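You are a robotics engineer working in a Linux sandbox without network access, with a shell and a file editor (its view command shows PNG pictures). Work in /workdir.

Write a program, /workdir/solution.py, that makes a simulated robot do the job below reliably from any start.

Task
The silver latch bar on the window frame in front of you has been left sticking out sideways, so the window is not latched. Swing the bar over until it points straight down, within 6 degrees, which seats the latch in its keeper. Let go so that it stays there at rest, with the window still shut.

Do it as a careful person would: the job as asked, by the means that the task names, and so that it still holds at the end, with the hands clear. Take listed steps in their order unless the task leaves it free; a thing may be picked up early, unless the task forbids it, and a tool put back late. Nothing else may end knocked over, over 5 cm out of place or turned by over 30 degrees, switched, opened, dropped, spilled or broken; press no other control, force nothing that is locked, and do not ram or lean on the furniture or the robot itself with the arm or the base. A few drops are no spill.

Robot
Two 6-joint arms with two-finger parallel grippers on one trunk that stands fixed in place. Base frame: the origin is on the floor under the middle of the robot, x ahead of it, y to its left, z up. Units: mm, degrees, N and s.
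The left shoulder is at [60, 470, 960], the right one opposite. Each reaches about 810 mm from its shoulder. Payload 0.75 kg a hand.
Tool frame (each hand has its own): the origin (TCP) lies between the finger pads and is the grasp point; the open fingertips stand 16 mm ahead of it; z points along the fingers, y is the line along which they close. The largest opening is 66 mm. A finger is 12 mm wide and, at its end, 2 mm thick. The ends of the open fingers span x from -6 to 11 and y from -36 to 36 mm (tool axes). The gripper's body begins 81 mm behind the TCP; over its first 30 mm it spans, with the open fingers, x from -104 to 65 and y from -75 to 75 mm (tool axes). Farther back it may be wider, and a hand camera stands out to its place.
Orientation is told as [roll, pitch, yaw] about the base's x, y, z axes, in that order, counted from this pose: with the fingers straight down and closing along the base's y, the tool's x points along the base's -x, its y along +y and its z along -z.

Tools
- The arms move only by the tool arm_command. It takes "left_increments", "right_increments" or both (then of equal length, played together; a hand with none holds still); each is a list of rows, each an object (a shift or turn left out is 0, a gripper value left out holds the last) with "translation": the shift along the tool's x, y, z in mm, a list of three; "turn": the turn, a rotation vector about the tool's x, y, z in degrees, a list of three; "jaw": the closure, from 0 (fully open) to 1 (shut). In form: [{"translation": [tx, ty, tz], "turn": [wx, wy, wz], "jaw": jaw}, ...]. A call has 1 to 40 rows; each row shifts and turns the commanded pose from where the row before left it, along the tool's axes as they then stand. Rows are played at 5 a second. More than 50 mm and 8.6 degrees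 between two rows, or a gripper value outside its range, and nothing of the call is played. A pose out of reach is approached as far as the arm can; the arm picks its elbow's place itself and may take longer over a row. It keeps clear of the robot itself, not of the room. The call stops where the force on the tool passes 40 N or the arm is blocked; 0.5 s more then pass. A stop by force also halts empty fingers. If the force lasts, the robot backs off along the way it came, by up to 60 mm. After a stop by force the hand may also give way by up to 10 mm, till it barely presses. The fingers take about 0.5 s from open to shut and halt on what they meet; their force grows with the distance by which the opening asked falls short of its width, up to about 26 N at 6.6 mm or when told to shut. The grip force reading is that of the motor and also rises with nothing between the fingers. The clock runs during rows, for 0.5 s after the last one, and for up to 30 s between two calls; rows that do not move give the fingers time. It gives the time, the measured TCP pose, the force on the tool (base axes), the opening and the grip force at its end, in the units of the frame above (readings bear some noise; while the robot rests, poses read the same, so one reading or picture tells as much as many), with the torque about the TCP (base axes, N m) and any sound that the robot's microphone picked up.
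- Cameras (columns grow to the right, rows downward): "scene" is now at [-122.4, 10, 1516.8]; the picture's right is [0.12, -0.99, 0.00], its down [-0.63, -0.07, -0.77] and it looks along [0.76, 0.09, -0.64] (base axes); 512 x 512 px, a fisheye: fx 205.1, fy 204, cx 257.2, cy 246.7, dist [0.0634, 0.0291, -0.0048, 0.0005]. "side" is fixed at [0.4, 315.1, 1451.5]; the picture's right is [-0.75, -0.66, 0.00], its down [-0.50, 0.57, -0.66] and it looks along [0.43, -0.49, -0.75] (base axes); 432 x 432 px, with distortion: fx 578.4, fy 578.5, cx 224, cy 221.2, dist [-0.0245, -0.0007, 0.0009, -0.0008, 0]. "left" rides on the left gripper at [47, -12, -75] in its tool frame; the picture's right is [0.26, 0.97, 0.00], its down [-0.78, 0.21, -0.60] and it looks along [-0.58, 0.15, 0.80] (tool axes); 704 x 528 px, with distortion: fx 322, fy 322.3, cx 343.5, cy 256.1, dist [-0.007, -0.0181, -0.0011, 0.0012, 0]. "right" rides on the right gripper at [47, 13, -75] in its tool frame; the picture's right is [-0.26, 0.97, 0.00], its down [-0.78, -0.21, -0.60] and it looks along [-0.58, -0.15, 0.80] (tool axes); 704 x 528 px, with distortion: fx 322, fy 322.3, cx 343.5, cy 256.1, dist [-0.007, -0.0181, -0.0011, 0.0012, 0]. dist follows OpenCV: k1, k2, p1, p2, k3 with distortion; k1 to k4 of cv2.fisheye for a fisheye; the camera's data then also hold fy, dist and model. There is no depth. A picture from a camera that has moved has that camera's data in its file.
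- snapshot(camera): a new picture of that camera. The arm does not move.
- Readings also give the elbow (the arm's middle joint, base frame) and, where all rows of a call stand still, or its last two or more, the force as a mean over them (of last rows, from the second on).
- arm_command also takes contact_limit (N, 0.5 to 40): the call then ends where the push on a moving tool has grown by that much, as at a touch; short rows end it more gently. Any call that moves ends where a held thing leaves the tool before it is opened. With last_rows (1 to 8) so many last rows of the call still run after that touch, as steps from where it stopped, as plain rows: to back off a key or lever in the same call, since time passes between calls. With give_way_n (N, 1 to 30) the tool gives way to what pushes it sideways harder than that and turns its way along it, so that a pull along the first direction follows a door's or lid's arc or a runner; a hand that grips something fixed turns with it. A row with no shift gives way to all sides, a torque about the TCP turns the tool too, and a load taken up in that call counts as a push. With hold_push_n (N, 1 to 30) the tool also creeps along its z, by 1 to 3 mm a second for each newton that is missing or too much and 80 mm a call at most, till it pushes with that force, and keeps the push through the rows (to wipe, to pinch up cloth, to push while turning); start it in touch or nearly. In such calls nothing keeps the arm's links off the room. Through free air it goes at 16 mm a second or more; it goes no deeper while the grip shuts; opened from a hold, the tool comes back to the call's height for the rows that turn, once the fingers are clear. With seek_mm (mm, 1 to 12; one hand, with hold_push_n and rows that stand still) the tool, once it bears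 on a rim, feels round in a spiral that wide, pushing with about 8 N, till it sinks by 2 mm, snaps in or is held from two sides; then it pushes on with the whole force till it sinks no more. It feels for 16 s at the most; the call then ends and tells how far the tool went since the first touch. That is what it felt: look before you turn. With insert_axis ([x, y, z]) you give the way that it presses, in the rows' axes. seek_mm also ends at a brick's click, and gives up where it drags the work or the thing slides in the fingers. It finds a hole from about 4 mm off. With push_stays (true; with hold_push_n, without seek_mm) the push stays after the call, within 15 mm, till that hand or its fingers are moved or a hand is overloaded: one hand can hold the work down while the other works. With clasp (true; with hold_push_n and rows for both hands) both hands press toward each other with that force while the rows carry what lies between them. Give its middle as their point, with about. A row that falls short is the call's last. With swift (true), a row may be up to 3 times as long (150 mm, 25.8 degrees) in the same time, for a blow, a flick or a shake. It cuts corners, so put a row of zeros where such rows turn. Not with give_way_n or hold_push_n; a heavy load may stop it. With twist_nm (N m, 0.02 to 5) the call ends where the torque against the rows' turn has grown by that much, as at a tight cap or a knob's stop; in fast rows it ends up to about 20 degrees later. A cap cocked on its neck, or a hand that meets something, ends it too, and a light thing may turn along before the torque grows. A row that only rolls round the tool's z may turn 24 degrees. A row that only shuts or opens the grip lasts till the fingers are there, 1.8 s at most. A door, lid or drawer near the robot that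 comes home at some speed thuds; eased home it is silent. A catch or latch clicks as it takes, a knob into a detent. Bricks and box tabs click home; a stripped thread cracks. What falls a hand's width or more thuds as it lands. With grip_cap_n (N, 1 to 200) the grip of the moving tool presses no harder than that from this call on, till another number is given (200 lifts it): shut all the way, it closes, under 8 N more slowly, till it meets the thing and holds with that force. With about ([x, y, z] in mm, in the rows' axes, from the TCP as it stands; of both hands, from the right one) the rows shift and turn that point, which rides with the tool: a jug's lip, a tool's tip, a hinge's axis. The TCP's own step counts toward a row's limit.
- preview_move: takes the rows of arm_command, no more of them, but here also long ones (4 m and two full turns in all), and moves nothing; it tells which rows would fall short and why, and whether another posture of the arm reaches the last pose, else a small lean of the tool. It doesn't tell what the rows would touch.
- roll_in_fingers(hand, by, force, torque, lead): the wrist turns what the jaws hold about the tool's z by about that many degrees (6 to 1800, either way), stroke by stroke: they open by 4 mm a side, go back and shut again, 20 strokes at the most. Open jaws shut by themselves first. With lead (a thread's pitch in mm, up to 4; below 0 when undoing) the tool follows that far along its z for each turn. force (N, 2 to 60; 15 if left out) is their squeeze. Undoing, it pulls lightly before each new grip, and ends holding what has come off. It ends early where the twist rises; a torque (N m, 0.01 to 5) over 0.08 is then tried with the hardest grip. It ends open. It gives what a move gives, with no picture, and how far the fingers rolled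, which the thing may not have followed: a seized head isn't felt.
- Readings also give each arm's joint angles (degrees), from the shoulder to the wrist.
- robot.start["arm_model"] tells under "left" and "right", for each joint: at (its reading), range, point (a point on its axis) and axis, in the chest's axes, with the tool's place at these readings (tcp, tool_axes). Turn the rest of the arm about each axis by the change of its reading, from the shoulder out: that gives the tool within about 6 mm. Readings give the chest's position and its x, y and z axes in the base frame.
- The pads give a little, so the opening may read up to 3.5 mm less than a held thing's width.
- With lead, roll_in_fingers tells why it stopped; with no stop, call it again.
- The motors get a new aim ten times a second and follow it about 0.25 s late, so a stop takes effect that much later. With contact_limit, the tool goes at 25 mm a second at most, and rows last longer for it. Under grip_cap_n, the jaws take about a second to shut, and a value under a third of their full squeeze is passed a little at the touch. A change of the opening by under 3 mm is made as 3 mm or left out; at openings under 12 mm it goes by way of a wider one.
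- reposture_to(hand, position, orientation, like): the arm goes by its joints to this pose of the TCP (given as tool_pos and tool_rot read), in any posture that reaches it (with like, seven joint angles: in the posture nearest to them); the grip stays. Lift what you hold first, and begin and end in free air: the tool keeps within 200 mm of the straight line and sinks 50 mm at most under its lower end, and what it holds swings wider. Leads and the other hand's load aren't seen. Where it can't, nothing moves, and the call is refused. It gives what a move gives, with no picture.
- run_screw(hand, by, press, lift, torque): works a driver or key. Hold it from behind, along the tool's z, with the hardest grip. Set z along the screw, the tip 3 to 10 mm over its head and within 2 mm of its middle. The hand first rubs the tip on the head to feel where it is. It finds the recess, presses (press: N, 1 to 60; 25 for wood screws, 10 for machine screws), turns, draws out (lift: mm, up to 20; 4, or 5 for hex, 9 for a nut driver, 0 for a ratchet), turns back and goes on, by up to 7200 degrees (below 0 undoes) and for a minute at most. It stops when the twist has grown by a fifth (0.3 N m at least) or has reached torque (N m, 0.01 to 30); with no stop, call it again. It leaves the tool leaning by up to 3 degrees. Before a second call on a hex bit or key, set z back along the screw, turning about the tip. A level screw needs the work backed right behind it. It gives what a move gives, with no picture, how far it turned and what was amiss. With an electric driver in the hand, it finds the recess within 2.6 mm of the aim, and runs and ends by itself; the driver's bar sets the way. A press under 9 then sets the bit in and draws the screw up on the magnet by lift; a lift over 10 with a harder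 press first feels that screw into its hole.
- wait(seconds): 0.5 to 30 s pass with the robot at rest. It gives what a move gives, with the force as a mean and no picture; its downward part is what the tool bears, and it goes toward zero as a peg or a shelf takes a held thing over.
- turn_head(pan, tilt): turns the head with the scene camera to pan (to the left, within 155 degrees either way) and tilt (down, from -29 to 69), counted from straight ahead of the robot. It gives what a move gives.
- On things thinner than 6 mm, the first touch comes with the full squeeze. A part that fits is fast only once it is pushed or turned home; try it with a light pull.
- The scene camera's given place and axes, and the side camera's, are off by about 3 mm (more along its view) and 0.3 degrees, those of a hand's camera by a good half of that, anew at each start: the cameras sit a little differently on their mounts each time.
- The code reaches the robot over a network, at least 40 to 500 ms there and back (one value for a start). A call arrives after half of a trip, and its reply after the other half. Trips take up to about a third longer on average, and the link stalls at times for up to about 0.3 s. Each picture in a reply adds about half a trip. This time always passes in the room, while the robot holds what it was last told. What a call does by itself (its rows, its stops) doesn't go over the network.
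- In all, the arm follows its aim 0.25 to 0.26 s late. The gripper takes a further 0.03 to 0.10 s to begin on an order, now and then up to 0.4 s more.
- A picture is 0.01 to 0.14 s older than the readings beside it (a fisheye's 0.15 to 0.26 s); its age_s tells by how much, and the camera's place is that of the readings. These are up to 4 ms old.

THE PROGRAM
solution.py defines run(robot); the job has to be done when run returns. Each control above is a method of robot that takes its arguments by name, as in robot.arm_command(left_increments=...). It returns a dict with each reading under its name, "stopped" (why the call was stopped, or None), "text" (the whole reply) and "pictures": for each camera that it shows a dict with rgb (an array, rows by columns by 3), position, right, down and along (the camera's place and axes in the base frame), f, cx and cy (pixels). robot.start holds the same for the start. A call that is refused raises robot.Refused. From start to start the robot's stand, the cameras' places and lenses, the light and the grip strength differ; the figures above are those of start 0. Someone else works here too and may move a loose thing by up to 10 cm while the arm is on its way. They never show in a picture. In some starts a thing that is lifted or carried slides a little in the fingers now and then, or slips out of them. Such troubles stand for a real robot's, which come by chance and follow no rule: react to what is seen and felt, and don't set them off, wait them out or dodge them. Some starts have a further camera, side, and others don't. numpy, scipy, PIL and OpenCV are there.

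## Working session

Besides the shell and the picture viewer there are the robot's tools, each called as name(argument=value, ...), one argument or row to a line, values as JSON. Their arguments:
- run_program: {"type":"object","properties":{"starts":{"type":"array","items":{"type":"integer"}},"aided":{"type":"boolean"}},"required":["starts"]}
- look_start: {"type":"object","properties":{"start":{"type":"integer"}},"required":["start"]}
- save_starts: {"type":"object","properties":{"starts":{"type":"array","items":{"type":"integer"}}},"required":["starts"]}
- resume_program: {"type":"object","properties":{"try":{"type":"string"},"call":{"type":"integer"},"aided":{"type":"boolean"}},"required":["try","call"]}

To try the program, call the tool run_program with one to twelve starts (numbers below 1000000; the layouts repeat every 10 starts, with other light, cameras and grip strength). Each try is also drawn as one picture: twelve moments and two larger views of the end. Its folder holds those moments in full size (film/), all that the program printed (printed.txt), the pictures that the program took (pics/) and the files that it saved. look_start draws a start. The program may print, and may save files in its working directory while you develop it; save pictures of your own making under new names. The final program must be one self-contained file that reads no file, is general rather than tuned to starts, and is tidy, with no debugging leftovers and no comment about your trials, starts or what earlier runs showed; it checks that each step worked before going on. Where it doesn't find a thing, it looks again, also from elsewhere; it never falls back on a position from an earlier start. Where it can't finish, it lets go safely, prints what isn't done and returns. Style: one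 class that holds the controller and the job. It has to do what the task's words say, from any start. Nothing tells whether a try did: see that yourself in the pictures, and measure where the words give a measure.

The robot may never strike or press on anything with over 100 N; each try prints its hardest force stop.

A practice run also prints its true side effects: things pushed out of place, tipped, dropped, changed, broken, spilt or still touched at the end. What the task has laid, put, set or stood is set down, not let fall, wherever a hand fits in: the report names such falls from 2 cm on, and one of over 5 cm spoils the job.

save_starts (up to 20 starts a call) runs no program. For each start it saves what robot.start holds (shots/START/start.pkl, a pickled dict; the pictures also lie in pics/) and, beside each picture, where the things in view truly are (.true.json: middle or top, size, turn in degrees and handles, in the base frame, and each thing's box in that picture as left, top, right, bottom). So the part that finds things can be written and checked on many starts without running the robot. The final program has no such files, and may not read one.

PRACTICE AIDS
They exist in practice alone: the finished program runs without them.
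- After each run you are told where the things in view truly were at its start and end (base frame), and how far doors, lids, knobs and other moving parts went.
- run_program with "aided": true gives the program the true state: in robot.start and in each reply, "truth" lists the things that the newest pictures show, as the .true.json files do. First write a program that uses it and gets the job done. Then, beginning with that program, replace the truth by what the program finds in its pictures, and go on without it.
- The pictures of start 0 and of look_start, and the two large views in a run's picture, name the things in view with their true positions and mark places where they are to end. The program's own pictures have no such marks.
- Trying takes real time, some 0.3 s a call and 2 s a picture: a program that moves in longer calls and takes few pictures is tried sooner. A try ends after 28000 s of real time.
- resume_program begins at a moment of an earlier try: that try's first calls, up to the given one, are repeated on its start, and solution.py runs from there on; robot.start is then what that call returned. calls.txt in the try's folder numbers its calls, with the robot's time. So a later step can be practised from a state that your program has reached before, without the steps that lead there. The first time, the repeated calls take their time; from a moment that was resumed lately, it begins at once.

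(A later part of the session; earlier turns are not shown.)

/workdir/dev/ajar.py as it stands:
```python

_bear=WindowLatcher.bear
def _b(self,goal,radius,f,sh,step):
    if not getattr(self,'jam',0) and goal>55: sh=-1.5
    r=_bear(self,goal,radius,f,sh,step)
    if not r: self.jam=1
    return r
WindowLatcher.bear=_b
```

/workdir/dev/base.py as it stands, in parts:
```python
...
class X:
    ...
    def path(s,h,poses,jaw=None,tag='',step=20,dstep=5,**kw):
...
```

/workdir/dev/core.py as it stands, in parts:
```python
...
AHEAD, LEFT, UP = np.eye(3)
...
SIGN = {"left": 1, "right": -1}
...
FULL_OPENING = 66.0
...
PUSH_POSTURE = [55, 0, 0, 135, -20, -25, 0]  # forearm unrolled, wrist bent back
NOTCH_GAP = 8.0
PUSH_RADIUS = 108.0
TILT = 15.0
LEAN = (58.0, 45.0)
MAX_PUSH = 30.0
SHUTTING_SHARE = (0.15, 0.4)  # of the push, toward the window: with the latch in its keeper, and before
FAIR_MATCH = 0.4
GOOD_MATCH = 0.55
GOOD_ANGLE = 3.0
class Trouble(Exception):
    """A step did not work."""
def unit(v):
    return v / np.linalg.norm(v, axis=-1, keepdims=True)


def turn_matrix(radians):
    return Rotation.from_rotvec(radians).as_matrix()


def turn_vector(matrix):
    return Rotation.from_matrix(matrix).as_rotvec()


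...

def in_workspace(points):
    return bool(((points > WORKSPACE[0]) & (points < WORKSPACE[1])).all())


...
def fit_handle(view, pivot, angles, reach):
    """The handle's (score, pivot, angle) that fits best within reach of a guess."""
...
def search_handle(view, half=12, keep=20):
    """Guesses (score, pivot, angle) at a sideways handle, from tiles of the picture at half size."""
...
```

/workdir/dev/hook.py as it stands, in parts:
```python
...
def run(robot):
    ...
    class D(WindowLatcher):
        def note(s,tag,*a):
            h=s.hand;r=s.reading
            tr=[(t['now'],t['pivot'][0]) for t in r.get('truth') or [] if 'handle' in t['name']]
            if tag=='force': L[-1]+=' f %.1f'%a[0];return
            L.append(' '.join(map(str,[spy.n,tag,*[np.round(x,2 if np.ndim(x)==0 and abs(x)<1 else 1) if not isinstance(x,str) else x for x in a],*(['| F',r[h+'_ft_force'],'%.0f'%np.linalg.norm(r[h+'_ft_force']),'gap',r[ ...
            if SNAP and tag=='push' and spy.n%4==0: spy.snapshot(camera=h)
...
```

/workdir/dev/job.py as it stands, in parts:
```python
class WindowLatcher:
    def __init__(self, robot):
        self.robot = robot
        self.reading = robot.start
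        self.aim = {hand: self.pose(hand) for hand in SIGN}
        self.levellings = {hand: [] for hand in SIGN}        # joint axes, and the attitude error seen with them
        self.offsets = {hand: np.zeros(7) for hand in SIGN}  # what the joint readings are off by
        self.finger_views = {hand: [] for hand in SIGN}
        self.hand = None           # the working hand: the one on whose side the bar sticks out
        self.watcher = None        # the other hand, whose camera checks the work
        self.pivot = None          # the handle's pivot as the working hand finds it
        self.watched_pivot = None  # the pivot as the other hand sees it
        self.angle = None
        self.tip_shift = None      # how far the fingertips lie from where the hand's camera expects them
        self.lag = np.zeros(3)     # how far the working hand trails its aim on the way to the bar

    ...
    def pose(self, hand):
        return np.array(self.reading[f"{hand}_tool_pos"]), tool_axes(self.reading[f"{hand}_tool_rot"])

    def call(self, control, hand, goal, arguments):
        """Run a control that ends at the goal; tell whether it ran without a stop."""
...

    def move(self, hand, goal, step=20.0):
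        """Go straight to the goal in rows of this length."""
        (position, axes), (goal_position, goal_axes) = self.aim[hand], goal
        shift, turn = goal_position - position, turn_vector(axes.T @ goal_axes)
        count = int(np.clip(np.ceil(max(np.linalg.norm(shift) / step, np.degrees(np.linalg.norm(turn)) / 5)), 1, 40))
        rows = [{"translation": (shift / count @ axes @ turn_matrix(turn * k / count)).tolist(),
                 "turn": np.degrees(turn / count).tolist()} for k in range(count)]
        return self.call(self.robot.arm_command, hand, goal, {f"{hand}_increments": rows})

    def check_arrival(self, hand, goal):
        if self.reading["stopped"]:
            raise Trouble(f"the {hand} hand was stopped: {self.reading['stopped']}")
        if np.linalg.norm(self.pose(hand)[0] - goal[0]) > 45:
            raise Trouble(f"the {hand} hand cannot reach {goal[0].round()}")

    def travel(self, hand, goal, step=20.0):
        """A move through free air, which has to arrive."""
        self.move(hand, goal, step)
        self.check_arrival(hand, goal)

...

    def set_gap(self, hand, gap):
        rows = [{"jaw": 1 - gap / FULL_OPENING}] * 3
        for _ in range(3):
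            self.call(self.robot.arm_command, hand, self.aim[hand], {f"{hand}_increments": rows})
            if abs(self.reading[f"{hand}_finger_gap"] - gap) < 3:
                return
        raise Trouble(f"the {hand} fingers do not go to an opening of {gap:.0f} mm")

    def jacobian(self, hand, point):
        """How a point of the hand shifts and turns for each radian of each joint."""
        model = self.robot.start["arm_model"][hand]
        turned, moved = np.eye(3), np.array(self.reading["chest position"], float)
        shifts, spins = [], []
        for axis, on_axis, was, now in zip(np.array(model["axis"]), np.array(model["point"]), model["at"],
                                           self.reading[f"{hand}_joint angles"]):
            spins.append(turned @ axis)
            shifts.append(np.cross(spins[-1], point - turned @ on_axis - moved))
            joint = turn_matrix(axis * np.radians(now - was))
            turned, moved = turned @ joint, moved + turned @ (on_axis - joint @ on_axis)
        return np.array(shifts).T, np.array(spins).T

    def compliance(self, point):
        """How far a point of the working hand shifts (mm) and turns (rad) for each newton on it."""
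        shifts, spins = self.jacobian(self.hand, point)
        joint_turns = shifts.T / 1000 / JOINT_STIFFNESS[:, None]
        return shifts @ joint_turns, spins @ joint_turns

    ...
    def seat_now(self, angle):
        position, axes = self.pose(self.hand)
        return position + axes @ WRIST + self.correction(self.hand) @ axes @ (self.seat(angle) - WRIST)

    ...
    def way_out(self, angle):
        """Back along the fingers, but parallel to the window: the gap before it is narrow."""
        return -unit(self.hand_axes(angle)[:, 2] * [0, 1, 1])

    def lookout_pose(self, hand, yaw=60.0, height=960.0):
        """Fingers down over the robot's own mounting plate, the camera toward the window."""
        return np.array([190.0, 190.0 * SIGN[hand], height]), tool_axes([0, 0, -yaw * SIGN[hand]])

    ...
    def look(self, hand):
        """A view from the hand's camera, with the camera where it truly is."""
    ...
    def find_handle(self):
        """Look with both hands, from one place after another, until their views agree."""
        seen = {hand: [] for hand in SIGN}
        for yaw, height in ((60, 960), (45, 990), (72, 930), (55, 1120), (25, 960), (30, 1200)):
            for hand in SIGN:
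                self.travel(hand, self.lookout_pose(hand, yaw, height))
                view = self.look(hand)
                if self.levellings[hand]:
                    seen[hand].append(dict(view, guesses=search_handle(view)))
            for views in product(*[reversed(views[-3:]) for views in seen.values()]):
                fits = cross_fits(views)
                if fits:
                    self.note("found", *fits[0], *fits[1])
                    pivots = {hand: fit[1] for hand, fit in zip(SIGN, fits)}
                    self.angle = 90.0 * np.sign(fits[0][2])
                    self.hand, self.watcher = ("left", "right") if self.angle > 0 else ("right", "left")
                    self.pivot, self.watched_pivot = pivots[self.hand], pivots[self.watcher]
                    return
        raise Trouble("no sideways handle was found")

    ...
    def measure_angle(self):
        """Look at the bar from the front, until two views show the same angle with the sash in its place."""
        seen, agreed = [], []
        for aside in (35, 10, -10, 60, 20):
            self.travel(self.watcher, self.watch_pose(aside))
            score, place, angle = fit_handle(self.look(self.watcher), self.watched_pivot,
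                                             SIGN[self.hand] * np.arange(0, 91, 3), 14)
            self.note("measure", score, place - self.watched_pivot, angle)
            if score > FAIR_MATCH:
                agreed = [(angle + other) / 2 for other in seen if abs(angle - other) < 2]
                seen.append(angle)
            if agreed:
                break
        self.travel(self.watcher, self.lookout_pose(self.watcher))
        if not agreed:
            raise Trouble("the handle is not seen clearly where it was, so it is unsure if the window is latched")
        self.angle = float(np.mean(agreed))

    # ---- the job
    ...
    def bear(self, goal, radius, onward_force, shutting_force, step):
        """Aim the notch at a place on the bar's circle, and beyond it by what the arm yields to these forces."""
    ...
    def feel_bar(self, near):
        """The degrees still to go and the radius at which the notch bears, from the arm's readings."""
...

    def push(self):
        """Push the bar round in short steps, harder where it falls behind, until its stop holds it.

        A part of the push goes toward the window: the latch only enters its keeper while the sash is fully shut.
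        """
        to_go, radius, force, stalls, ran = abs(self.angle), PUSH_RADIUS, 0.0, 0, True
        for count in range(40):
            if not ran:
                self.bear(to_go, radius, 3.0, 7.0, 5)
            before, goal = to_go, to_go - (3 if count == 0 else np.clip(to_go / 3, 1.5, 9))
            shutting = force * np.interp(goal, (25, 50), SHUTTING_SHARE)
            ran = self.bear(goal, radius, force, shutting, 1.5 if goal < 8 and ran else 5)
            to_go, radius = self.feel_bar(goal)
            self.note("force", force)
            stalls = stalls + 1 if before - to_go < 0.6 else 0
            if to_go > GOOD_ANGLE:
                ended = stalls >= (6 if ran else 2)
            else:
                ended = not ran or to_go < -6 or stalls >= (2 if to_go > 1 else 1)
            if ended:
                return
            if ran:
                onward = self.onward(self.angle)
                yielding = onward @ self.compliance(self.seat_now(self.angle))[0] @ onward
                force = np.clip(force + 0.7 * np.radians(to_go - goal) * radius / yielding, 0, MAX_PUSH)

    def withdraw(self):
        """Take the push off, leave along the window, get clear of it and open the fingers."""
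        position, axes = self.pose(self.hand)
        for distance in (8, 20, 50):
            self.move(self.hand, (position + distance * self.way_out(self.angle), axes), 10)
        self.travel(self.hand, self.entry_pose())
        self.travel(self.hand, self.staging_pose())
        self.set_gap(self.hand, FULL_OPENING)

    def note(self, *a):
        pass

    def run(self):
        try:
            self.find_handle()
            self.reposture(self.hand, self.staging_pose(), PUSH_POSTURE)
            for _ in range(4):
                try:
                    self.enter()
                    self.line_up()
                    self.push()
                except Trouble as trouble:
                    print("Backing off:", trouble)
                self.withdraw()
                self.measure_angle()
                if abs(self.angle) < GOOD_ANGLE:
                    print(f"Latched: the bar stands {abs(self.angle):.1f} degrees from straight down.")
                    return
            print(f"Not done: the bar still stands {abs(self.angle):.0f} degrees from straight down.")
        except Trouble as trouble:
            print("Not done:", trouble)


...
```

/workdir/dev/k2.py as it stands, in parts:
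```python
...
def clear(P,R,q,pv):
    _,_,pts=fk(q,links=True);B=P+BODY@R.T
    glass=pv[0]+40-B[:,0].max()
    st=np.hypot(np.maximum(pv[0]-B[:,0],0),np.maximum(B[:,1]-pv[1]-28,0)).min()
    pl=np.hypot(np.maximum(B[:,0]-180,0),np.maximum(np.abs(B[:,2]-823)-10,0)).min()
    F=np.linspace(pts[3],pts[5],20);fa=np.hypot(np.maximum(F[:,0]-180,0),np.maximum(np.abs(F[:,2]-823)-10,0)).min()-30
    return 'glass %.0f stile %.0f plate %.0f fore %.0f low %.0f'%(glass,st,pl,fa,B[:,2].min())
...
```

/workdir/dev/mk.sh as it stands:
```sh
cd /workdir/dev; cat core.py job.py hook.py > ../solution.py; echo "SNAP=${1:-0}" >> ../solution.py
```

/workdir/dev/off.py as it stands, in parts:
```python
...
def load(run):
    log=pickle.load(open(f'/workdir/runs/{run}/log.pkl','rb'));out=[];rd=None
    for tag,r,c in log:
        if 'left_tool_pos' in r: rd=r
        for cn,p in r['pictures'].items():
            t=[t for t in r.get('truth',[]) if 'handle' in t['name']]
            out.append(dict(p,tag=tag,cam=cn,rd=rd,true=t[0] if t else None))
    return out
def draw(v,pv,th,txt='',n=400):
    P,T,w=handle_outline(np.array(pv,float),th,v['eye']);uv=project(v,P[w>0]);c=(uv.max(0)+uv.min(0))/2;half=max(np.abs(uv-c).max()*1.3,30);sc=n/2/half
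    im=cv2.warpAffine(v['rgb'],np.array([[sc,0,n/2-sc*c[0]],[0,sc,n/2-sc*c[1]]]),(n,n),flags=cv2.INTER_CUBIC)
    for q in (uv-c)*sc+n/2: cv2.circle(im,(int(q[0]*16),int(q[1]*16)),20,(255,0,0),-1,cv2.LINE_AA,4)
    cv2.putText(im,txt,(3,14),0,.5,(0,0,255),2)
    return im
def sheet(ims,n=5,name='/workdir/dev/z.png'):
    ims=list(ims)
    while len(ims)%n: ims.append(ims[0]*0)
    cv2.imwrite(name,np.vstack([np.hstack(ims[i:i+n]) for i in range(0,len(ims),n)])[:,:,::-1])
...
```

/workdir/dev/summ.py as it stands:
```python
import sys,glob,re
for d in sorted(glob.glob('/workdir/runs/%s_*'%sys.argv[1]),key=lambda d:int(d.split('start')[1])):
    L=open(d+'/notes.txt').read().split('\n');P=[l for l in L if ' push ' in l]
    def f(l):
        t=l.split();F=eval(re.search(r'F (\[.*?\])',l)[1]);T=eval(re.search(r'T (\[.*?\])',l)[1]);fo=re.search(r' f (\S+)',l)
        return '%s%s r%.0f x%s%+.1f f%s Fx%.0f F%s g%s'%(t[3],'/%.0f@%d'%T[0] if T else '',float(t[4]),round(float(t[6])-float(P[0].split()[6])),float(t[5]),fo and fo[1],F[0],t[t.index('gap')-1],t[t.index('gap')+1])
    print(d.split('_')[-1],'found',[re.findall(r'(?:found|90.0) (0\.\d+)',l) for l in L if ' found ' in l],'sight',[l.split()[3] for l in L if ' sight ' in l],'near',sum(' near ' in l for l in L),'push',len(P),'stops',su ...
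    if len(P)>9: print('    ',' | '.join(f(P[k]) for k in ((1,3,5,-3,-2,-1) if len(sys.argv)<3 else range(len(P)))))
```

resume_program(
  try="014_start8",
  call=21,
  aided=true,
)

```text
start 8: the program ran to its end; ended at 40 s after 8 calls; force stops 2, the hardest at 40 N; side effects: wide window sash1 is still touched; picture: runs/017_start8/film.png
truly, at the start (base frame, mm): left window handle middle [329.0, -33.0, 768.0], turned to 90.0 degrees (shut 0.0, open 90.0); left window sash middle [405.0, 370.0, 1165.0], turned to 0.0 degrees (shut 0.0, open 80.0)
truly, at the end (base frame, mm): left window handle middle [326.0, -36.0, 752.0], turned to 68.3 degrees (shut 0.0, open 90.0)
truly, parts that move: left window handle turns from 0 (shut) to 90 (open) degrees: 90 at the start, 68.2 to 90 on the way, 68.3 at the end; left window sash turns from 0 (shut) to 80 (open) degrees: 0 at the start, 0 to 0 on the way, 0 at the end
3 False [-0.1  0.5  1. ] [-2.6, 1.3, 0.4] 9.5 68.2 360.0
6 True [0.7 0.5 1.2] [-8.3, 1.1, 3.7] 10.2 68.2 360.0
9 True [1.4 0.3 1.5] [-10.4, 5.0, 4.9] 10.9 68.3 360.0
12 True [1.7 0.2 1.6] [-19.5, 9.7, 4.9] 11.2 68.3 360.0
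15 True [2.8 0.2 1.9] [-22.6, 14.1, 8.2] 12.2 68.3 360.0
18 True [ 3.4 -0.1  1.9] [-28.1, 17.3, 14.6] 12.6 68.3 360.0
21 False [2.5 0.  2.2] [-3.1, 5.5, 7.2] 10.5 68.3 360.0
24 True [36.9  8.9 10.4] [-11.4, 4.6, 3.6] 9.9 68.3 360.0
```

```bash
cd /workdir/dev && cp job.py job_v3.py && python3 - <<'EOF'
s=open('job.py').read()
def rep(a,b):
    global s
    assert s.count(a)==1,a
    s=s.replace(a,b)
rep('''        self.watched_pivot = None  # the pivot as the other hand sees it
''','''        self.watched_pivot = None  # the pivot as the other hand sees it,
        self.watcher_home = None   # and from where
''')
a=s.index('    def set_gap');b=s.index('    def jacobian')
s=s[:a]+'''    def set_gap(self, hand, gap, around=0.0):
        """Open or close the fingers to this gap, or onto a thing of the width given as around."""
        rows = [{"jaw": 1 - gap / FULL_OPENING}] * 3
        for _ in range(3):
            self.call(self.robot.arm_command, hand, self.aim[hand], {f"{hand}_increments": rows})
            if abs(self.reading[f"{hand}_finger_gap"] - max(gap, around)) < 3.5:
                return
        raise Trouble(f"the {hand} fingers do not come to an opening of {max(gap, around):.0f} mm")

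    def strain(self, load):
        """Aim the working hand so far from where it is that it bears on what it holds with this force."""
        position, axes = self.pose(self.hand)
        shift, turn = self.compliance(position)
        self.move(self.hand, (position + shift @ load, turn_matrix(turn @ load) @ axes), 8)

'''+s[b:]
rep('''                self.travel(hand, self.lookout_pose(hand, yaw, height))
                view = self.look(hand)
                if self.levellings[hand]:
                    seen[hand].append(dict(view, guesses=search_handle(view)))
''','''                lookout = self.lookout_pose(hand, yaw, height)
                self.travel(hand, lookout)
                view = self.look(hand)
                if self.levellings[hand]:
                    seen[hand].append(dict(view, guesses=search_handle(view), lookout=lookout))
''')
rep('''                    self.pivot, self.watched_pivot = pivots[self.hand], pivots[self.watcher]
''','''                    self.pivot, self.watched_pivot = pivots[self.hand], pivots[self.watcher]
                    self.watcher_home = dict(zip(SIGN, views))[self.watcher]["lookout"]
''')
rep('def lookout_pose(self, hand, yaw=60.0, height=960.0):','def lookout_pose(self, hand, yaw, height):')
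rep('''        """Look at the bar from the front, until two views show the same angle with the sash in its place."""''','''        """Look at the bar from the front, until two views show the same angle."""''')
rep('np.arange(0, 91, 3), 14)','np.arange(0, 91, 3), 18)')
rep('''        self.travel(self.watcher, self.lookout_pose(self.watcher))
        if not agreed:
            raise Trouble("the handle is not seen clearly where it was, so it is unsure if the window is latched")
        self.angle = float(np.mean(agreed))
''','''        self.travel(self.watcher, self.watcher_home)
        if not agreed:
            raise Trouble("the bar's angle could not be seen, so the window may not be latched")
        self.angle = float(np.mean(agreed))

    def check_sash(self):
        """With the sash still shut, the handle shows where it did in the first look."""
        view = self.look(self.watcher)
        score, place, _ = fit_handle(view, self.watched_pivot, [self.angle], 18)
        sight = unit(place - view["eye"])
        across = AHEAD - (AHEAD @ sight) * sight
        ajar = (self.watched_pivot - place) @ across / (across @ across)
        self.note("sash", score, ajar)
        if score < FAIR_MATCH or ajar > 8:
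            raise Trouble("the bar points down, but the window does not look shut")
''')
a=s.index('    def push(self)');b=s.index('    def withdraw')
s=s[:a]+'''    def push(self):
        """Push the bar round in short steps, harder where it falls behind; tell whether it got to its stop.

        A part of the push goes toward the window: the latch only enters its keeper while the sash is fully shut.
        """
        to_go, radius, force, stalls, ran = abs(self.angle), PUSH_RADIUS, 0.0, 0, True
        for count in range(40):
            before, goal = to_go, to_go - (3 if count == 0 else np.clip(to_go / 3, 1.5, 9))
            shutting = 0.15 * force + (np.interp(goal, *SHUTTING_FORCE) if count else 0)
            ran = self.bear(goal, radius, force, shutting, 1.5 if goal < 8 and ran else 5)
            to_go, radius = self.feel_bar(goal)
            self.note("force", force)
            stalls = stalls + 1 if before - to_go < 0.6 else 0
            if to_go < GOOD_ANGLE and (not ran or to_go < -6 or stalls >= (2 if to_go > 1 else 1)):
                return True
            if stalls >= (6 if ran else 1):
                break
            if ran:
                onward = self.onward(self.angle)
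                yielding = onward @ self.compliance(self.seat_now(self.angle))[0] @ onward
                force = np.clip(force + 0.7 * np.radians(to_go - goal) * radius / yielding, 0, MAX_PUSH)
        return to_go < 2 * GOOD_ANGLE

    def free_latch(self):
        """The latch butts against its keeper: grip the bar, turn it back a little and press the sash shut."""
        hand, back = self.hand, -self.onward(self.angle)
        self.strain(np.zeros(3))
        self.set_gap(hand, GRIP_GAP)
        position, axes = self.pose(hand)
        self.travel(hand, (position + 28 * axes[:, 2], axes), 8)
        self.set_gap(hand, 0, around=14)
        gripped = self.pose(hand)[0]
        for force in (8, 12, 16, 20, 24, 28):
            self.strain(force * back)
            self.note("free", force, self.pose(hand)[0] - gripped)
            if (self.pose(hand)[0] - gripped) @ back > 8:
                break
        for force in (8, 14, 0):
            self.strain(force * AHEAD)
            self.note("free", force, self.pose(hand)[0] - gripped)
        self.pivot = self.pivot + (self.pose(hand)[0] - gripped) * AHEAD

'''+s[b:]
rep('''                    self.push()
''','''                    if not self.push():
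                        print("The bar is held up short of its stop; easing it back.")
                        self.free_latch()
''')
rep('''        """Take the push off, leave along the window, get clear of it and open the fingers."""
        position, axes = self.pose(self.hand)
''','''        """Let go, leave along the window, get clear of it and open the fingers."""
        if self.gripping:
            self.set_gap(self.hand, GRIP_GAP)
        position, axes = self.pose(self.hand)
''')
rep('''        rows = [{"jaw": 1 - gap / FULL_OPENING}] * 3
''','''        self.gripping = around > gap
        rows = [{"jaw": 1 - gap / FULL_OPENING}] * 3
''')
rep('''        self.angle = None
''','''        self.angle = None
        self.gripping = False
''')
rep('''                if abs(self.angle) < GOOD_ANGLE:
''','''                if abs(self.angle) < GOOD_ANGLE:
                    self.check_sash()
''')
open('job.py','w').write(s)
s=open('core.py').read()
rep('''SHUTTING_SHARE = (0.15, 0.4)  # of the push, toward the window: with the latch in its keeper, and before
''','''SHUTTING_FORCE = ((30, 55), (0.5, 4.5))  # at these angles of the bar, so much force toward the window
''')
rep('''NOTCH_GAP = 8.0
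''','''NOTCH_GAP = 8.0
GRIP_GAP = 32.0
''')
open('core.py','w').write(s)
s=open('hook.py').read()
rep("tag in('push','near')","tag in('push','near','free')")
open('hook.py','w').write(s)
EOF
./mk.sh 0; cat ajar.py >> ../solution.py
```

```text
(no output)
```

run_program(
  starts=[3,5,8,12],
  aided=true,
)

```text
start 3: the program ran to its end; ended at 139 s after 78 calls; force stops 4, the hardest at 44 N; side effects: none; picture: runs/018_start3/film.png
truly, at the start (base frame, mm): left window handle middle [379.0, -33.0, 768.0], turned to 90.0 degrees (shut 0.0, open 90.0); left window sash middle [455.0, 370.0, 1165.0], turned to 0.0 degrees (shut 0.0, open 80.0)
truly, at the end (base frame, mm): left window handle middle [379.0, -75.0, 727.0], turned to -0.0 degrees (shut 0.0, open 90.0); left window sash middle [455.0, 370.0, 1165.0], turned to 0.0 degrees (shut 0.0, open 80.0)
truly, parts that move: left window handle turns from 0 (shut) to 90 (open) degrees: 90 at the start, -0 to 90 on the way, -0 at the end; left window sash turns from 0 (shut) to 80 (open) degrees: 0 at the start, 0 to 0 on the way, 0 at the end
  !! 21 ['stopped in row 4 (left hand): the force on the tool passed its limit at 40 N (the readings are from after the stop); the commanded pose is now the m
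  !! 22 ['stopped in row 4 (left hand): the force on the tool passed its limit at 44 N (the readings are from after the stop); the commanded pose is now the m
  !! 23 ['stopped in row 4 (left hand): the force on the tool passed its limit at 44 N (the readings are from after the stop); the commanded pose is now the m
The bar is held up short of its stop; easing it back.
  !! 66 ['stopped in row 2 (left hand): the force on the tool passed its limit at 40 N (the readings are from after the stop); the commanded pose is now the m
Latched: the bar stands 0.6 degrees from straight down.

start 5: the program ran to its end; ended at 144 s after 77 calls; force stops 3, the hardest at 42 N; side effects: none; picture: runs/018_start5/film.png
truly, at the start (base frame, mm): left window handle middle [329.0, -33.0, 768.0], turned to 90.0 degrees (shut 0.0, open 90.0); left window sash middle [405.0, 370.0, 1165.0], turned to 0.0 degrees (shut 0.0, open 80.0)
truly, at the end (base frame, mm): left window handle middle [329.0, -75.0, 727.0], turned to -0.0 degrees (shut 0.0, open 90.0); left window sash middle [405.0, 370.0, 1165.0], turned to 0.0 degrees (shut 0.0, open 80.0)
truly, parts that move: left window handle turns from 0 (shut) to 90 (open) degrees: 90 at the start, -0 to 90 on the way, -0 at the end; left window sash turns from 0 (shut) to 80 (open) degrees: 0 at the start, 0 to 0 on the way, 0 at the end
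  !! 22 ['stopped in row 4 (left hand): the force on the tool passed its limit at 40 N (the readings are from after the stop); the commanded pose is now the m
  !! 23 ['stopped in row 4 (left hand): the force on the tool passed its limit at 42 N (the readings are from after the stop); the commanded pose is now the m
The bar is held up short of its stop; easing it back.
  !! 65 ['stopped in row 2 (left hand): the force on the tool passed its limit at 40 N (the readings are from after the stop); the commanded pose is now the m
Latched: the bar stands 0.2 degrees from straight down.

start 8: the program ran to its end; ended at 63 s after 43 calls; force stops 1, the hardest at 40 N; side effects: none; picture: runs/018_start8/film.png
truly, at the start (base frame, mm): left window handle middle [329.0, -33.0, 768.0], turned to 90.0 degrees (shut 0.0, open 90.0); left window sash middle [405.0, 370.0, 1165.0], turned to 0.0 degrees (shut 0.0, open 80.0)
truly, at the end (base frame, mm): left window handle middle [329.0, -75.0, 727.0], turned to -0.0 degrees (shut 0.0, open 90.0); left window sash middle [405.0, 370.0, 1165.0], turned to 0.0 degrees (shut 0.0, open 80.0)
truly, parts that move: left window handle turns from 0 (shut) to 90 (open) degrees: 90 at the start, -0 to 90 on the way, -0 at the end; left window sash turns from 0 (shut) to 80 (open) degrees: 0 at the start, 0 to 0 on the way, 0 at the end
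  !! 28 ['stopped in row 1 (left hand): the held thing left the tool; the commanded pose is now the measured one']
  !! 31 ['stopped in row 3 (left hand): the force on the tool passed its limit at 40 N (the readings are from after the stop); the commanded pose is now the m
Latched: the bar stands 0.1 degrees from straight down.

start 12: the program ran to its end; ended at 63 s after 40 calls; force stops 1, the hardest at 40 N; side effects: none; picture: runs/018_start12/film.png
truly, at the start (base frame, mm): left window handle middle [329.0, -33.0, 768.0], turned to 90.0 degrees (shut 0.0, open 90.0); left window sash middle [405.0, 370.0, 1165.0], turned to 0.0 degrees (shut 0.0, open 80.0)
truly, at the end (base frame, mm): left window handle middle [329.0, -75.0, 727.0], turned to -0.0 degrees (shut 0.0, open 90.0); left window sash middle [405.0, 370.0, 1165.0], turned to -0.0 degrees (shut 0.0, open 80.0)
truly, parts that move: left window handle turns from 0 (shut) to 90 (open) degrees: 90 at the start, -0 to 90 on the way, -0 at the end; left window sash turns from 0 (shut) to 80 (open) degrees: 0 at the start, 0 to 0 on the way, -0 at the end
  !! 18 ['stopped in row 2 (left hand): the held thing left the tool; the commanded pose is now the measured one']
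  !! 28 ['heard: thud', 'stopped in row 6 (left hand): the force on the tool passed its limit at 40 N (the readings are from after the stop); the commanded po
Latched: the bar stands 0.4 degrees from straight down.
```

```bash
cd /workdir && python3 dev/summ.py 018 all; grep -h -E " free | sash " runs/018_*/notes.txt | cut -c1-150
```

```text
start3 found [['0.62', '0.84']] sight ['0.74', '0.8', '0.77'] near 7 push 20 stops 4 meas [('0.8', '69.9'), ('0.81', '69.8'), ('0.7', '0.05'), ('0.72', '1.1')]
     90.8/90@413 r104 x0-1.6 f0.0 Fx0 F11 g8.5 | 85.2/84@413 r104 x0-1.3 f1.9 Fx-5 F21 g8.9 | 77.8/77@411 r104 x-1-2.6 f3.8 Fx-3 F20 g8.9 | 70.2/69@410 r103 x-2-3.3 f4.9 Fx-2 F18 g8.9 | 69.5/68@410 r101 x-3-0.6 f6.0 Fx-2 F3 g8.5 | 68.8/68@410 r98 x-3+0.6 f6.0 Fx1 F3 g11.1 | 68.8/68@410 r98 x-3+0.6 f6.0 Fx-2 F6 g11.1 | 68.2/67@413 r107 x1+1.0 f0.0 Fx-12 F28 g8.1 | 60.0/59@413 r106 x1+1.0 f1.2 Fx-16 F30 g8.9 | 51.4/50@413 r106 x1+0.7 f2.1 Fx-15 F29 g8.9 | 42.5/42@413 r106 x2+0.2 f2.6 Fx-13 F29 g8.5 | 33.6/32@413 r106 x2+0.0 f2.8 Fx-12 F30 g8.1 | 25.1/24@413 r105 x2-0.2 f3.0 Fx-12 F30 g8.1 | 16.7/15@413 r105 x2-0.1 f3.8 Fx-14 F32 g8.1 | 11.1/10@413 r105 x2-0.1 f3.8 Fx-15 F32 g8.1 | 7.1/6@413 r105 x2-0.2 f3.7 Fx-14 F34 g8.1 | 4.1/3@413 r106 x2-1.0 f3.4 Fx-16 F34 g8.5 | 2.2/1@413 r106 x1-0.5 f2.9 Fx-15 F34 g8.9 | 0.81/-0@413 r107 x1-0.1 f2.6 Fx-15 F39 g9.2 | 0.73/-0@413 r108 x1-0.2 f2.7 Fx-0 F2 g9.6
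start5 found [['0.71', '0.87']] sight ['0.76', '0.77', '0.66'] near 8 push 18 stops 3 meas [('0.63', '70.1'), ('0.68', '69.1'), ('0.76', '0.82'), ('0.75', '-1.1')]
     91.2/90@363 r104 x0+0.6 f0.0 Fx-6 F17 g8.2 | 86.9/86@363 r102 x0+1.8 f2.3 Fx-5 F24 g9.0 | 80.2/79@363 r102 x1+1.4 f5.0 Fx-4 F22 g9.0 | 71.2/70@361 r102 x1-0.5 f6.5 Fx-5 F22 g8.9 | 69.5/68@361 r99 x1+0.1 f6.5 Fx-1 F2 g10.4 | 69.4/68@361 r98 x1+0.3 f6.5 Fx-0 F2 g11.8 | 67.9/66@363 r107 x3+0.5 f0.0 Fx-10 F27 g10.1 | 60.2/59@363 r106 x3+0.8 f1.3 Fx-14 F29 g10.1 | 51.9/50@363 r106 x3+0.8 f3.1 Fx-13 F28 g10.1 | 42.9/41@363 r105 x4+1.2 f4.2 Fx-10 F27 g10.1 | 33.6/32@363 r105 x4+1.1 f4.3 Fx-12 F27 g9.8 | 24.7/23@363 r104 x4+0.9 f3.6 Fx-11 F31 g10.0 | 16.6/15@363 r104 x5+0.8 f3.7 Fx-12 F31 g10.0 | 11.5/10@363 r104 x5+0.7 f4.0 Fx-12 F32 g10.1 | 7.5/6@363 r104 x5+0.4 f4.4 Fx-11 F31 g10.1 | 4.4/3@363 r104 x5+0.5 f4.3 Fx-11 F32 g10.1 | 2.8/1@363 r104 x5+0.4 f3.8 Fx-11 F31 g10.1 | 1.6/-0@363 r104 x5+0.5 f3.7 Fx-0 F3 g10.3
start8 found [['0.67', '0.82']] sight ['0.71', '0.76', '0.72'] near 3 push 16 stops 1 meas [('0.74', '0.27'), ('0.7', '-0.55')]
     90.7/90@363 r103 x0-0.9 f0.0 Fx-4 F15 g8.8 | 86.2/86@363 r99 x0+0.6 f2.0 Fx-6 F24 g9.5 | 80.0/79@363 r98 x0+0.4 f4.7 Fx-5 F20 g9.5 | 73.3/73@362 r98 x0-1.1 f6.6 Fx-5 F20 g9.5 | 65.6/65@362 r98 x0-0.9 f8.5 Fx-3 F22 g9.5 | 57.5/57@362 r98 x0-0.7 f9.9 Fx-2 F21 g9.5 | 48.9/48@363 r97 x-1+0.8 f11.1 Fx-8 F26 g9.5 | 39.8/39@363 r97 x0+0.8 f11.9 Fx-9 F27 g9.9 | 29.7/29@363 r97 x0+0.4 f11.6 Fx-8 F29 g9.9 | 19.6/19@363 r97 x0+0.3 f9.3 Fx-8 F31 g9.9 | 11.5/11@363 r97 x0+0.6 f7.5 Fx-13 F34 g9.9 | 6.0/5@363 r97 x0+0.2 f5.7 Fx-11 F34 g10.2 | 5.1/4@363 r98 x0-0.1 f4.2 Fx-0 F2 g7.8 | 3.0/2@363 r99 x0-0.1 f4.2 Fx-13 F35 g8.2 | 0.96/-0@363 r98 x0+0.0 f3.8 Fx-15 F37 g8.2 | 1.0/-0@363 r99 x0-0.1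 f3.5 Fx1 F3 g8.2
start12 found [['0.66', '0.89']] sight ['0.73', '0.75', '0.73'] near 3 push 13 stops 1 meas [('0.69', '-0.89'), ('0.77', '0.0')]
     90.5/89@363 r104 x0-1.6 f0.0 Fx-7 F21 g9.6 | 84.7/84@363 r100 x0-1.1 f1.9 Fx-10 F28 g10.2 | 80.7/79@363 r99 x-1-1.0 f3.9 Fx0 F5 g9.2 | 76.6/75@363 r96 x-1-0.4 f3.9 Fx-18 F35 g10.0 | 70.7/69@363 r96 x-1-0.4 f7.5 Fx-18 F32 g9.8 | 63.8/62@363 r96 x-1-0.2 f10.3 Fx-14 F30 g10.0 | 56.3/55@363 r95 x-1-0.3 f12.7 Fx-13 F29 g10.2 | 47.5/46@363 r95 x-2-0.0 f15.0 Fx-12 F31 g10.0 | 37.9/36@363 r95 x-2-0.4 f15.5 Fx-12 F34 g10.0 | 27.3/25@363 r94 x-2-0.6 f13.8 Fx-11 F34 g10.0 | 16.2/14@363 r94 x-2-0.7 f10.5 Fx-12 F36 g9.8 | 7.7/6@363 r94 x-2-0.7 f7.7 Fx-15 F38 g9.8 | 2.2/-0@363 r94 x-2-0.7 f4.6 Fx1 F1 g9.6
40 sash 0.76 0.01
28 free 8 [ 0.1 -0.1 -0.2] | F [0.3, -1.1, -6.1] 6 gap 15.5 q [ 47 -36 -23] T [(68.3, 410.0)]
29 free 12 [ 0.1  0.  -0.1] | F [-0.6, 0.6, -7.8] 8 gap 15.5 q [ 47 -36 -23] T [(68.4, 410.0)]
30 free 16 [0.2 0.  0. ] | F [-3.6, 2.6, -8.7] 10 gap 15.5 q [ 47 -36 -23] T [(68.5, 410.0)]
31 free 20 [0.2 0.  0.1] | F [-11.4, 9.4, -11.9] 19 gap 15.5 q [ 47 -37 -23] T [(68.5, 410.0)]
32 free 24 [1.6 0.2 1. ] | F [-6.3, 4.3, -14.2] 16 gap 15.5 q [ 47 -37 -23] T [(69.1, 412.0)]
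33 free 28 [3.1 0.3 1.7] | F [-18.7, 16.9, -14.0] 29 gap 15.5 q [ 47 -38 -24] T [(69.7, 413.0)]
34 free 8 [3.3 0.2 1.4] | F [-10.0, 3.5, 0.7] 11 gap 15.2 q [ 47 -38 -23] T [(69.8, 413.0)]
35 free 14 [ 3.4 -0.3  0.9] | F [-22.1, 8.4, 2.8] 24 gap 14.8 q [ 47 -39 -23] T [(69.8, 413.0)]
36 free 0 [ 3.2 -0.4  0.7] | F [-3.7, 4.6, 1.0] 6 gap 14.4 q [ 47 -39 -22] T [(69.8, 413.0)]
78 sash 0.67 -2.5
28 free 8 [-0.1 -0.2  0. ] | F [-3.6, 4.4, -0.5] 6 gap 15.8 q [ 43 -27 -24] T [(68.1, 361.0)]
29 free 12 [-0.1 -0.3  0.1] | F [-1.6, -1.2, -9.0] 9 gap 15.8 q [ 43 -27 -24] T [(68.2, 361.0)]
30 free 16 [-0.1 -0.3  0.2] | F [-3.3, 3.3, -7.1] 8 gap 15.8 q [ 43 -27 -24] T [(68.3, 361.0)]
31 free 20 [-0.2 -0.5  0.2] | F [-9.6, 7.7, -12.4] 17 gap 15.8 q [ 43 -27 -24] T [(68.4, 361.0)]
32 free 24 [-0.2 -0.5  0.4] | F [-7.3, 4.3, -16.8] 19 gap 15.8 q [ 43 -27 -24] T [(68.4, 361.0)]
33 free 28 [ 1.5 -0.7  1.1] | F [-11.2, 10.4, -17.8] 23 gap 15.7 q [ 43 -27 -25] T [(69.0, 363.0)]
34 free 8 [ 2.  -0.3  1.2] | F [-7.9, 1.1, -2.1] 8 gap 15.8 q [ 43 -26 -25] T [(69.1, 363.0)]
35 free 14 [ 2.  -0.5  1.2] | F [-18.5, 7.4, 2.3] 20 gap 15.7 q [ 43 -26 -25] T [(69.1, 363.0)]
36 free 0 [ 1.8 -0.1  0.9] | F [-1.9, 1.8, 0.0] 3 gap 15.5 q [ 43 -26 -24] T [(69.0, 363.0)]
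77 sash 0.66 -6.8
43 sash 0.65 -2.2
```

```bash
cd /workdir/dev && cat > t14.py <<'EOF'
from off import *
import glob,os
ims=[]
for d in sorted(glob.glob('/workdir/runs/018_*')+glob.glob('/workdir/runs/00[67]_*')):
    run=os.path.basename(d);P=load(run);p0,p=P[1],P[-1]
    v0,v=view(p0),view(p);g=fit_handle(v0,np.array(p['true']['pivot']),[90],24)[1];s=run
    for reach in (18,12,8):
        sc,q,a=fit_handle(v,g,[0.],reach)
        sight=unit(q-v['eye']);ac=AHEAD-(AHEAD@sight)*sight
        s+=' | %.2f %5.1f d%5.1f'%(sc,(g-q)@ac/(ac@ac),(q-g)@sight)
        if reach==18 and run.startswith('018'): ims+=[draw(v0,g,90,run,300),draw(v,q,a,run,300)]
    print(s,(v['eye']-v0['eye']).round(1))
sheet(ims,4)
EOF
python3 t14.py; grep -h "look right" ../runs/018_start5/notes.txt
```

```text
006_start0 | 0.79  -0.8 d  2.1 | 0.79  -0.4 d  4.6 | 0.79  -0.6 d  3.4 [-1.2 -1.3  1. ]
006_start1 | 0.62   3.4 d 19.4 | 0.60  -1.3 d  1.0 | 0.60  -1.3 d -0.1 [-1.2 -1.7  2.2]
006_start2 | 0.67   1.3 d -2.5 | 0.67   2.3 d  6.2 | 0.67   1.1 d -4.2 [-0.1  1.9  1. ]
007_start10 | 0.71  -1.4 d  1.9 | 0.71  -1.2 d  2.6 | 0.71  -1.2 d  3.1 [-1.3 -1.3  1.2]
007_start11 | 0.59  -1.0 d  0.9 | 0.59  -1.2 d -0.6 | 0.59  -1.2 d -0.1 [-1.2 -2.7  1.6]
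007_start12 | 0.80  -0.3 d -1.4 | 0.81   0.1 d  0.8 | 0.81   0.3 d  2.2 [0.4 3.4 1.1]
007_start3 | 0.72  -1.4 d  1.6 | 0.72  -2.1 d -2.2 | 0.72  -1.0 d  3.3 [-1.4 -1.5  1.9]
007_start4 | 0.63   1.1 d 18.2 | 0.62   0.3 d 11.6 | 0.57  -0.7 d  3.6 [0.7 2.3 0.9]
007_start5 | 0.67   0.7 d -0.6 | 0.67   0.7 d -0.9 | 0.67   1.1 d  3.0 [-1.5 -1.6  2.3]
007_start6 | 0.67  -3.2 d -3.4 | 0.67  -3.3 d -4.0 | 0.66  -3.8 d -7.1 [-1.4 -1.4  2.4]
007_start7 | 0.55   2.9 d 11.4 | 0.51   7.8 d  5.7 | 0.54   6.9 d  7.2 [-1.3  2.   1.4]
007_start8 | 0.63  -0.2 d 13.5 | 0.63  -0.4 d 10.5 | 0.62  -0.7 d  7.6 [0.9 3.1 0.8]
007_start9 | 0.70  -1.0 d -0.2 | 0.71  -0.8 d  1.3 | 0.71  -1.1 d -0.7 [-1.8 -1.6  1.9]
018_start12 | 0.76  -1.7 d -3.5 | 0.77  -1.2 d -0.9 | 0.77  -1.2 d -0.7 [ 1.1  5.8 -2.2]
018_start3 | 0.71  -1.6 d  3.0 | 0.70  -2.1 d  0.0 | 0.71  -1.5 d  3.7 [-1.5  1.9 -5. ]
018_start5 | 0.70  -1.4 d  1.3 | 0.70  -1.6 d  0.1 | 0.70  -1.6 d  0.1 [ 0.5  1.  -4.1]
018_start8 | 0.65  -1.8 d -5.2 | 0.65  -2.0 d -7.2 | 0.65  -1.9 d -7.5 [-0.1  5.9 -2.9]
4 look right [ 0.1 -2.7  2. ] [ 0.1 -2.6  2. ]
45 look right [ 0.2 -3.5  1.9] [ 0.2 -2.7  1.9]
47 look right [ 0.2 -3.3  1.8] [ 0.2 -3.3  1.8]
73 look right [ 0.1 -3.9  1.9] [ 0.1 -3.4  1.9]
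75 look right [ 0.2 -3.1  1.9] [ 0.2 -3.3  1.9]
77 look right [ 0.1 -2.6  1.9] [-0.  -3.2  2. ]
```

View /workdir/dev/z.png

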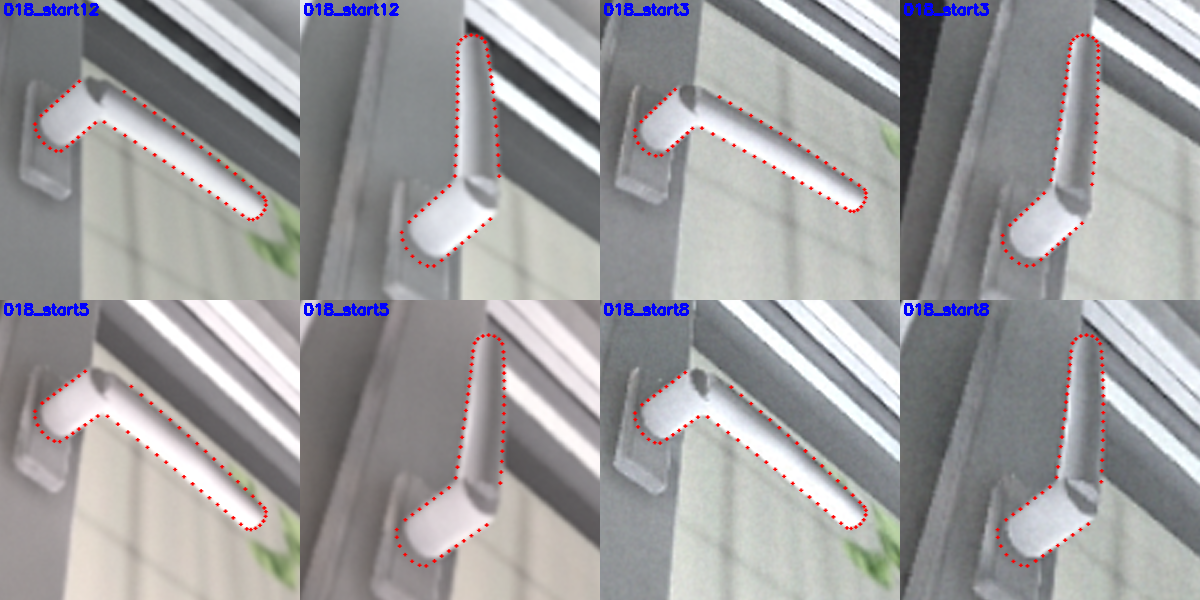

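```bash
cd /workdir/dev && python3 - <<'EOF'
s=open('job.py').read()
def rep(a,b):
    global s
    assert s.count(a)==1,a
    s=s.replace(a,b)
rep('''        view = self.look(self.watcher)
        score, place, _ = fit_handle(view, self.watched_pivot, [self.angle], 18)
''','''        self.levellings[self.watcher].clear()  # this view is levelled by itself, as the first one was
        view = self.look(self.watcher)
        score, place, _ = fit_handle(view, self.watched_pivot, [self.angle], 18)
''')
a=s.index('    def move(');b=s.index('    def check_arrival')
s=s[:a]+'''    def move(self, hand, goal, step=20.0):
        """Go straight to the goal in rows of this length; a stop for the bar easing out of the notch is no harm."""
        for _ in range(3):
            rows = straight_rows(self.aim[hand], goal, step)
            if self.call(self.robot.arm_command, hand, goal, {f"{hand}_increments": rows}):
                return True
            if "left the tool" not in str(self.reading["stopped"]):
                break
        return False

'''+s[b:]
rep('''        for force in (8, 12, 16, 20, 24, 28):
''','''        for force in (16, 22, 28, 32, 36):
''')
rep("@ back > 8:","@ back > 4:")
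rep('''        for distance in (8, 20, 50):
            self.move(self.hand, (position + distance * self.way_out(self.angle), axes), 10)
''','''        self.move(self.hand, (position, axes), 8)
        self.move(self.hand, (position + 50 * self.way_out(self.angle), axes), 10)
''')
open('job.py','w').write(s)
s=open('core.py').read()
rep("(0.5, 4.5))","(0.5, 3.5))")
rep('''def in_workspace(points):''','''def straight_rows(start, goal, step):
    """The rows of an arm command from one pose (position, axes) straight to another."""
    (position, axes), (goal_position, goal_axes) = start, goal
    shift, turn = goal_position - position, turn_vector(axes.T @ goal_axes)
    count = int(np.clip(np.ceil(max(np.linalg.norm(shift) / step, np.degrees(np.linalg.norm(turn)) / 5)), 1, 40))
    return [{"translation": (shift / count @ axes @ turn_matrix(turn * k / count)).tolist(),
             "turn": np.degrees(turn / count).tolist()} for k in range(count)]


def in_workspace(points):''')
open('core.py','w').write(s)
EOF
./mk.sh 0
```

```text
(no output)
```

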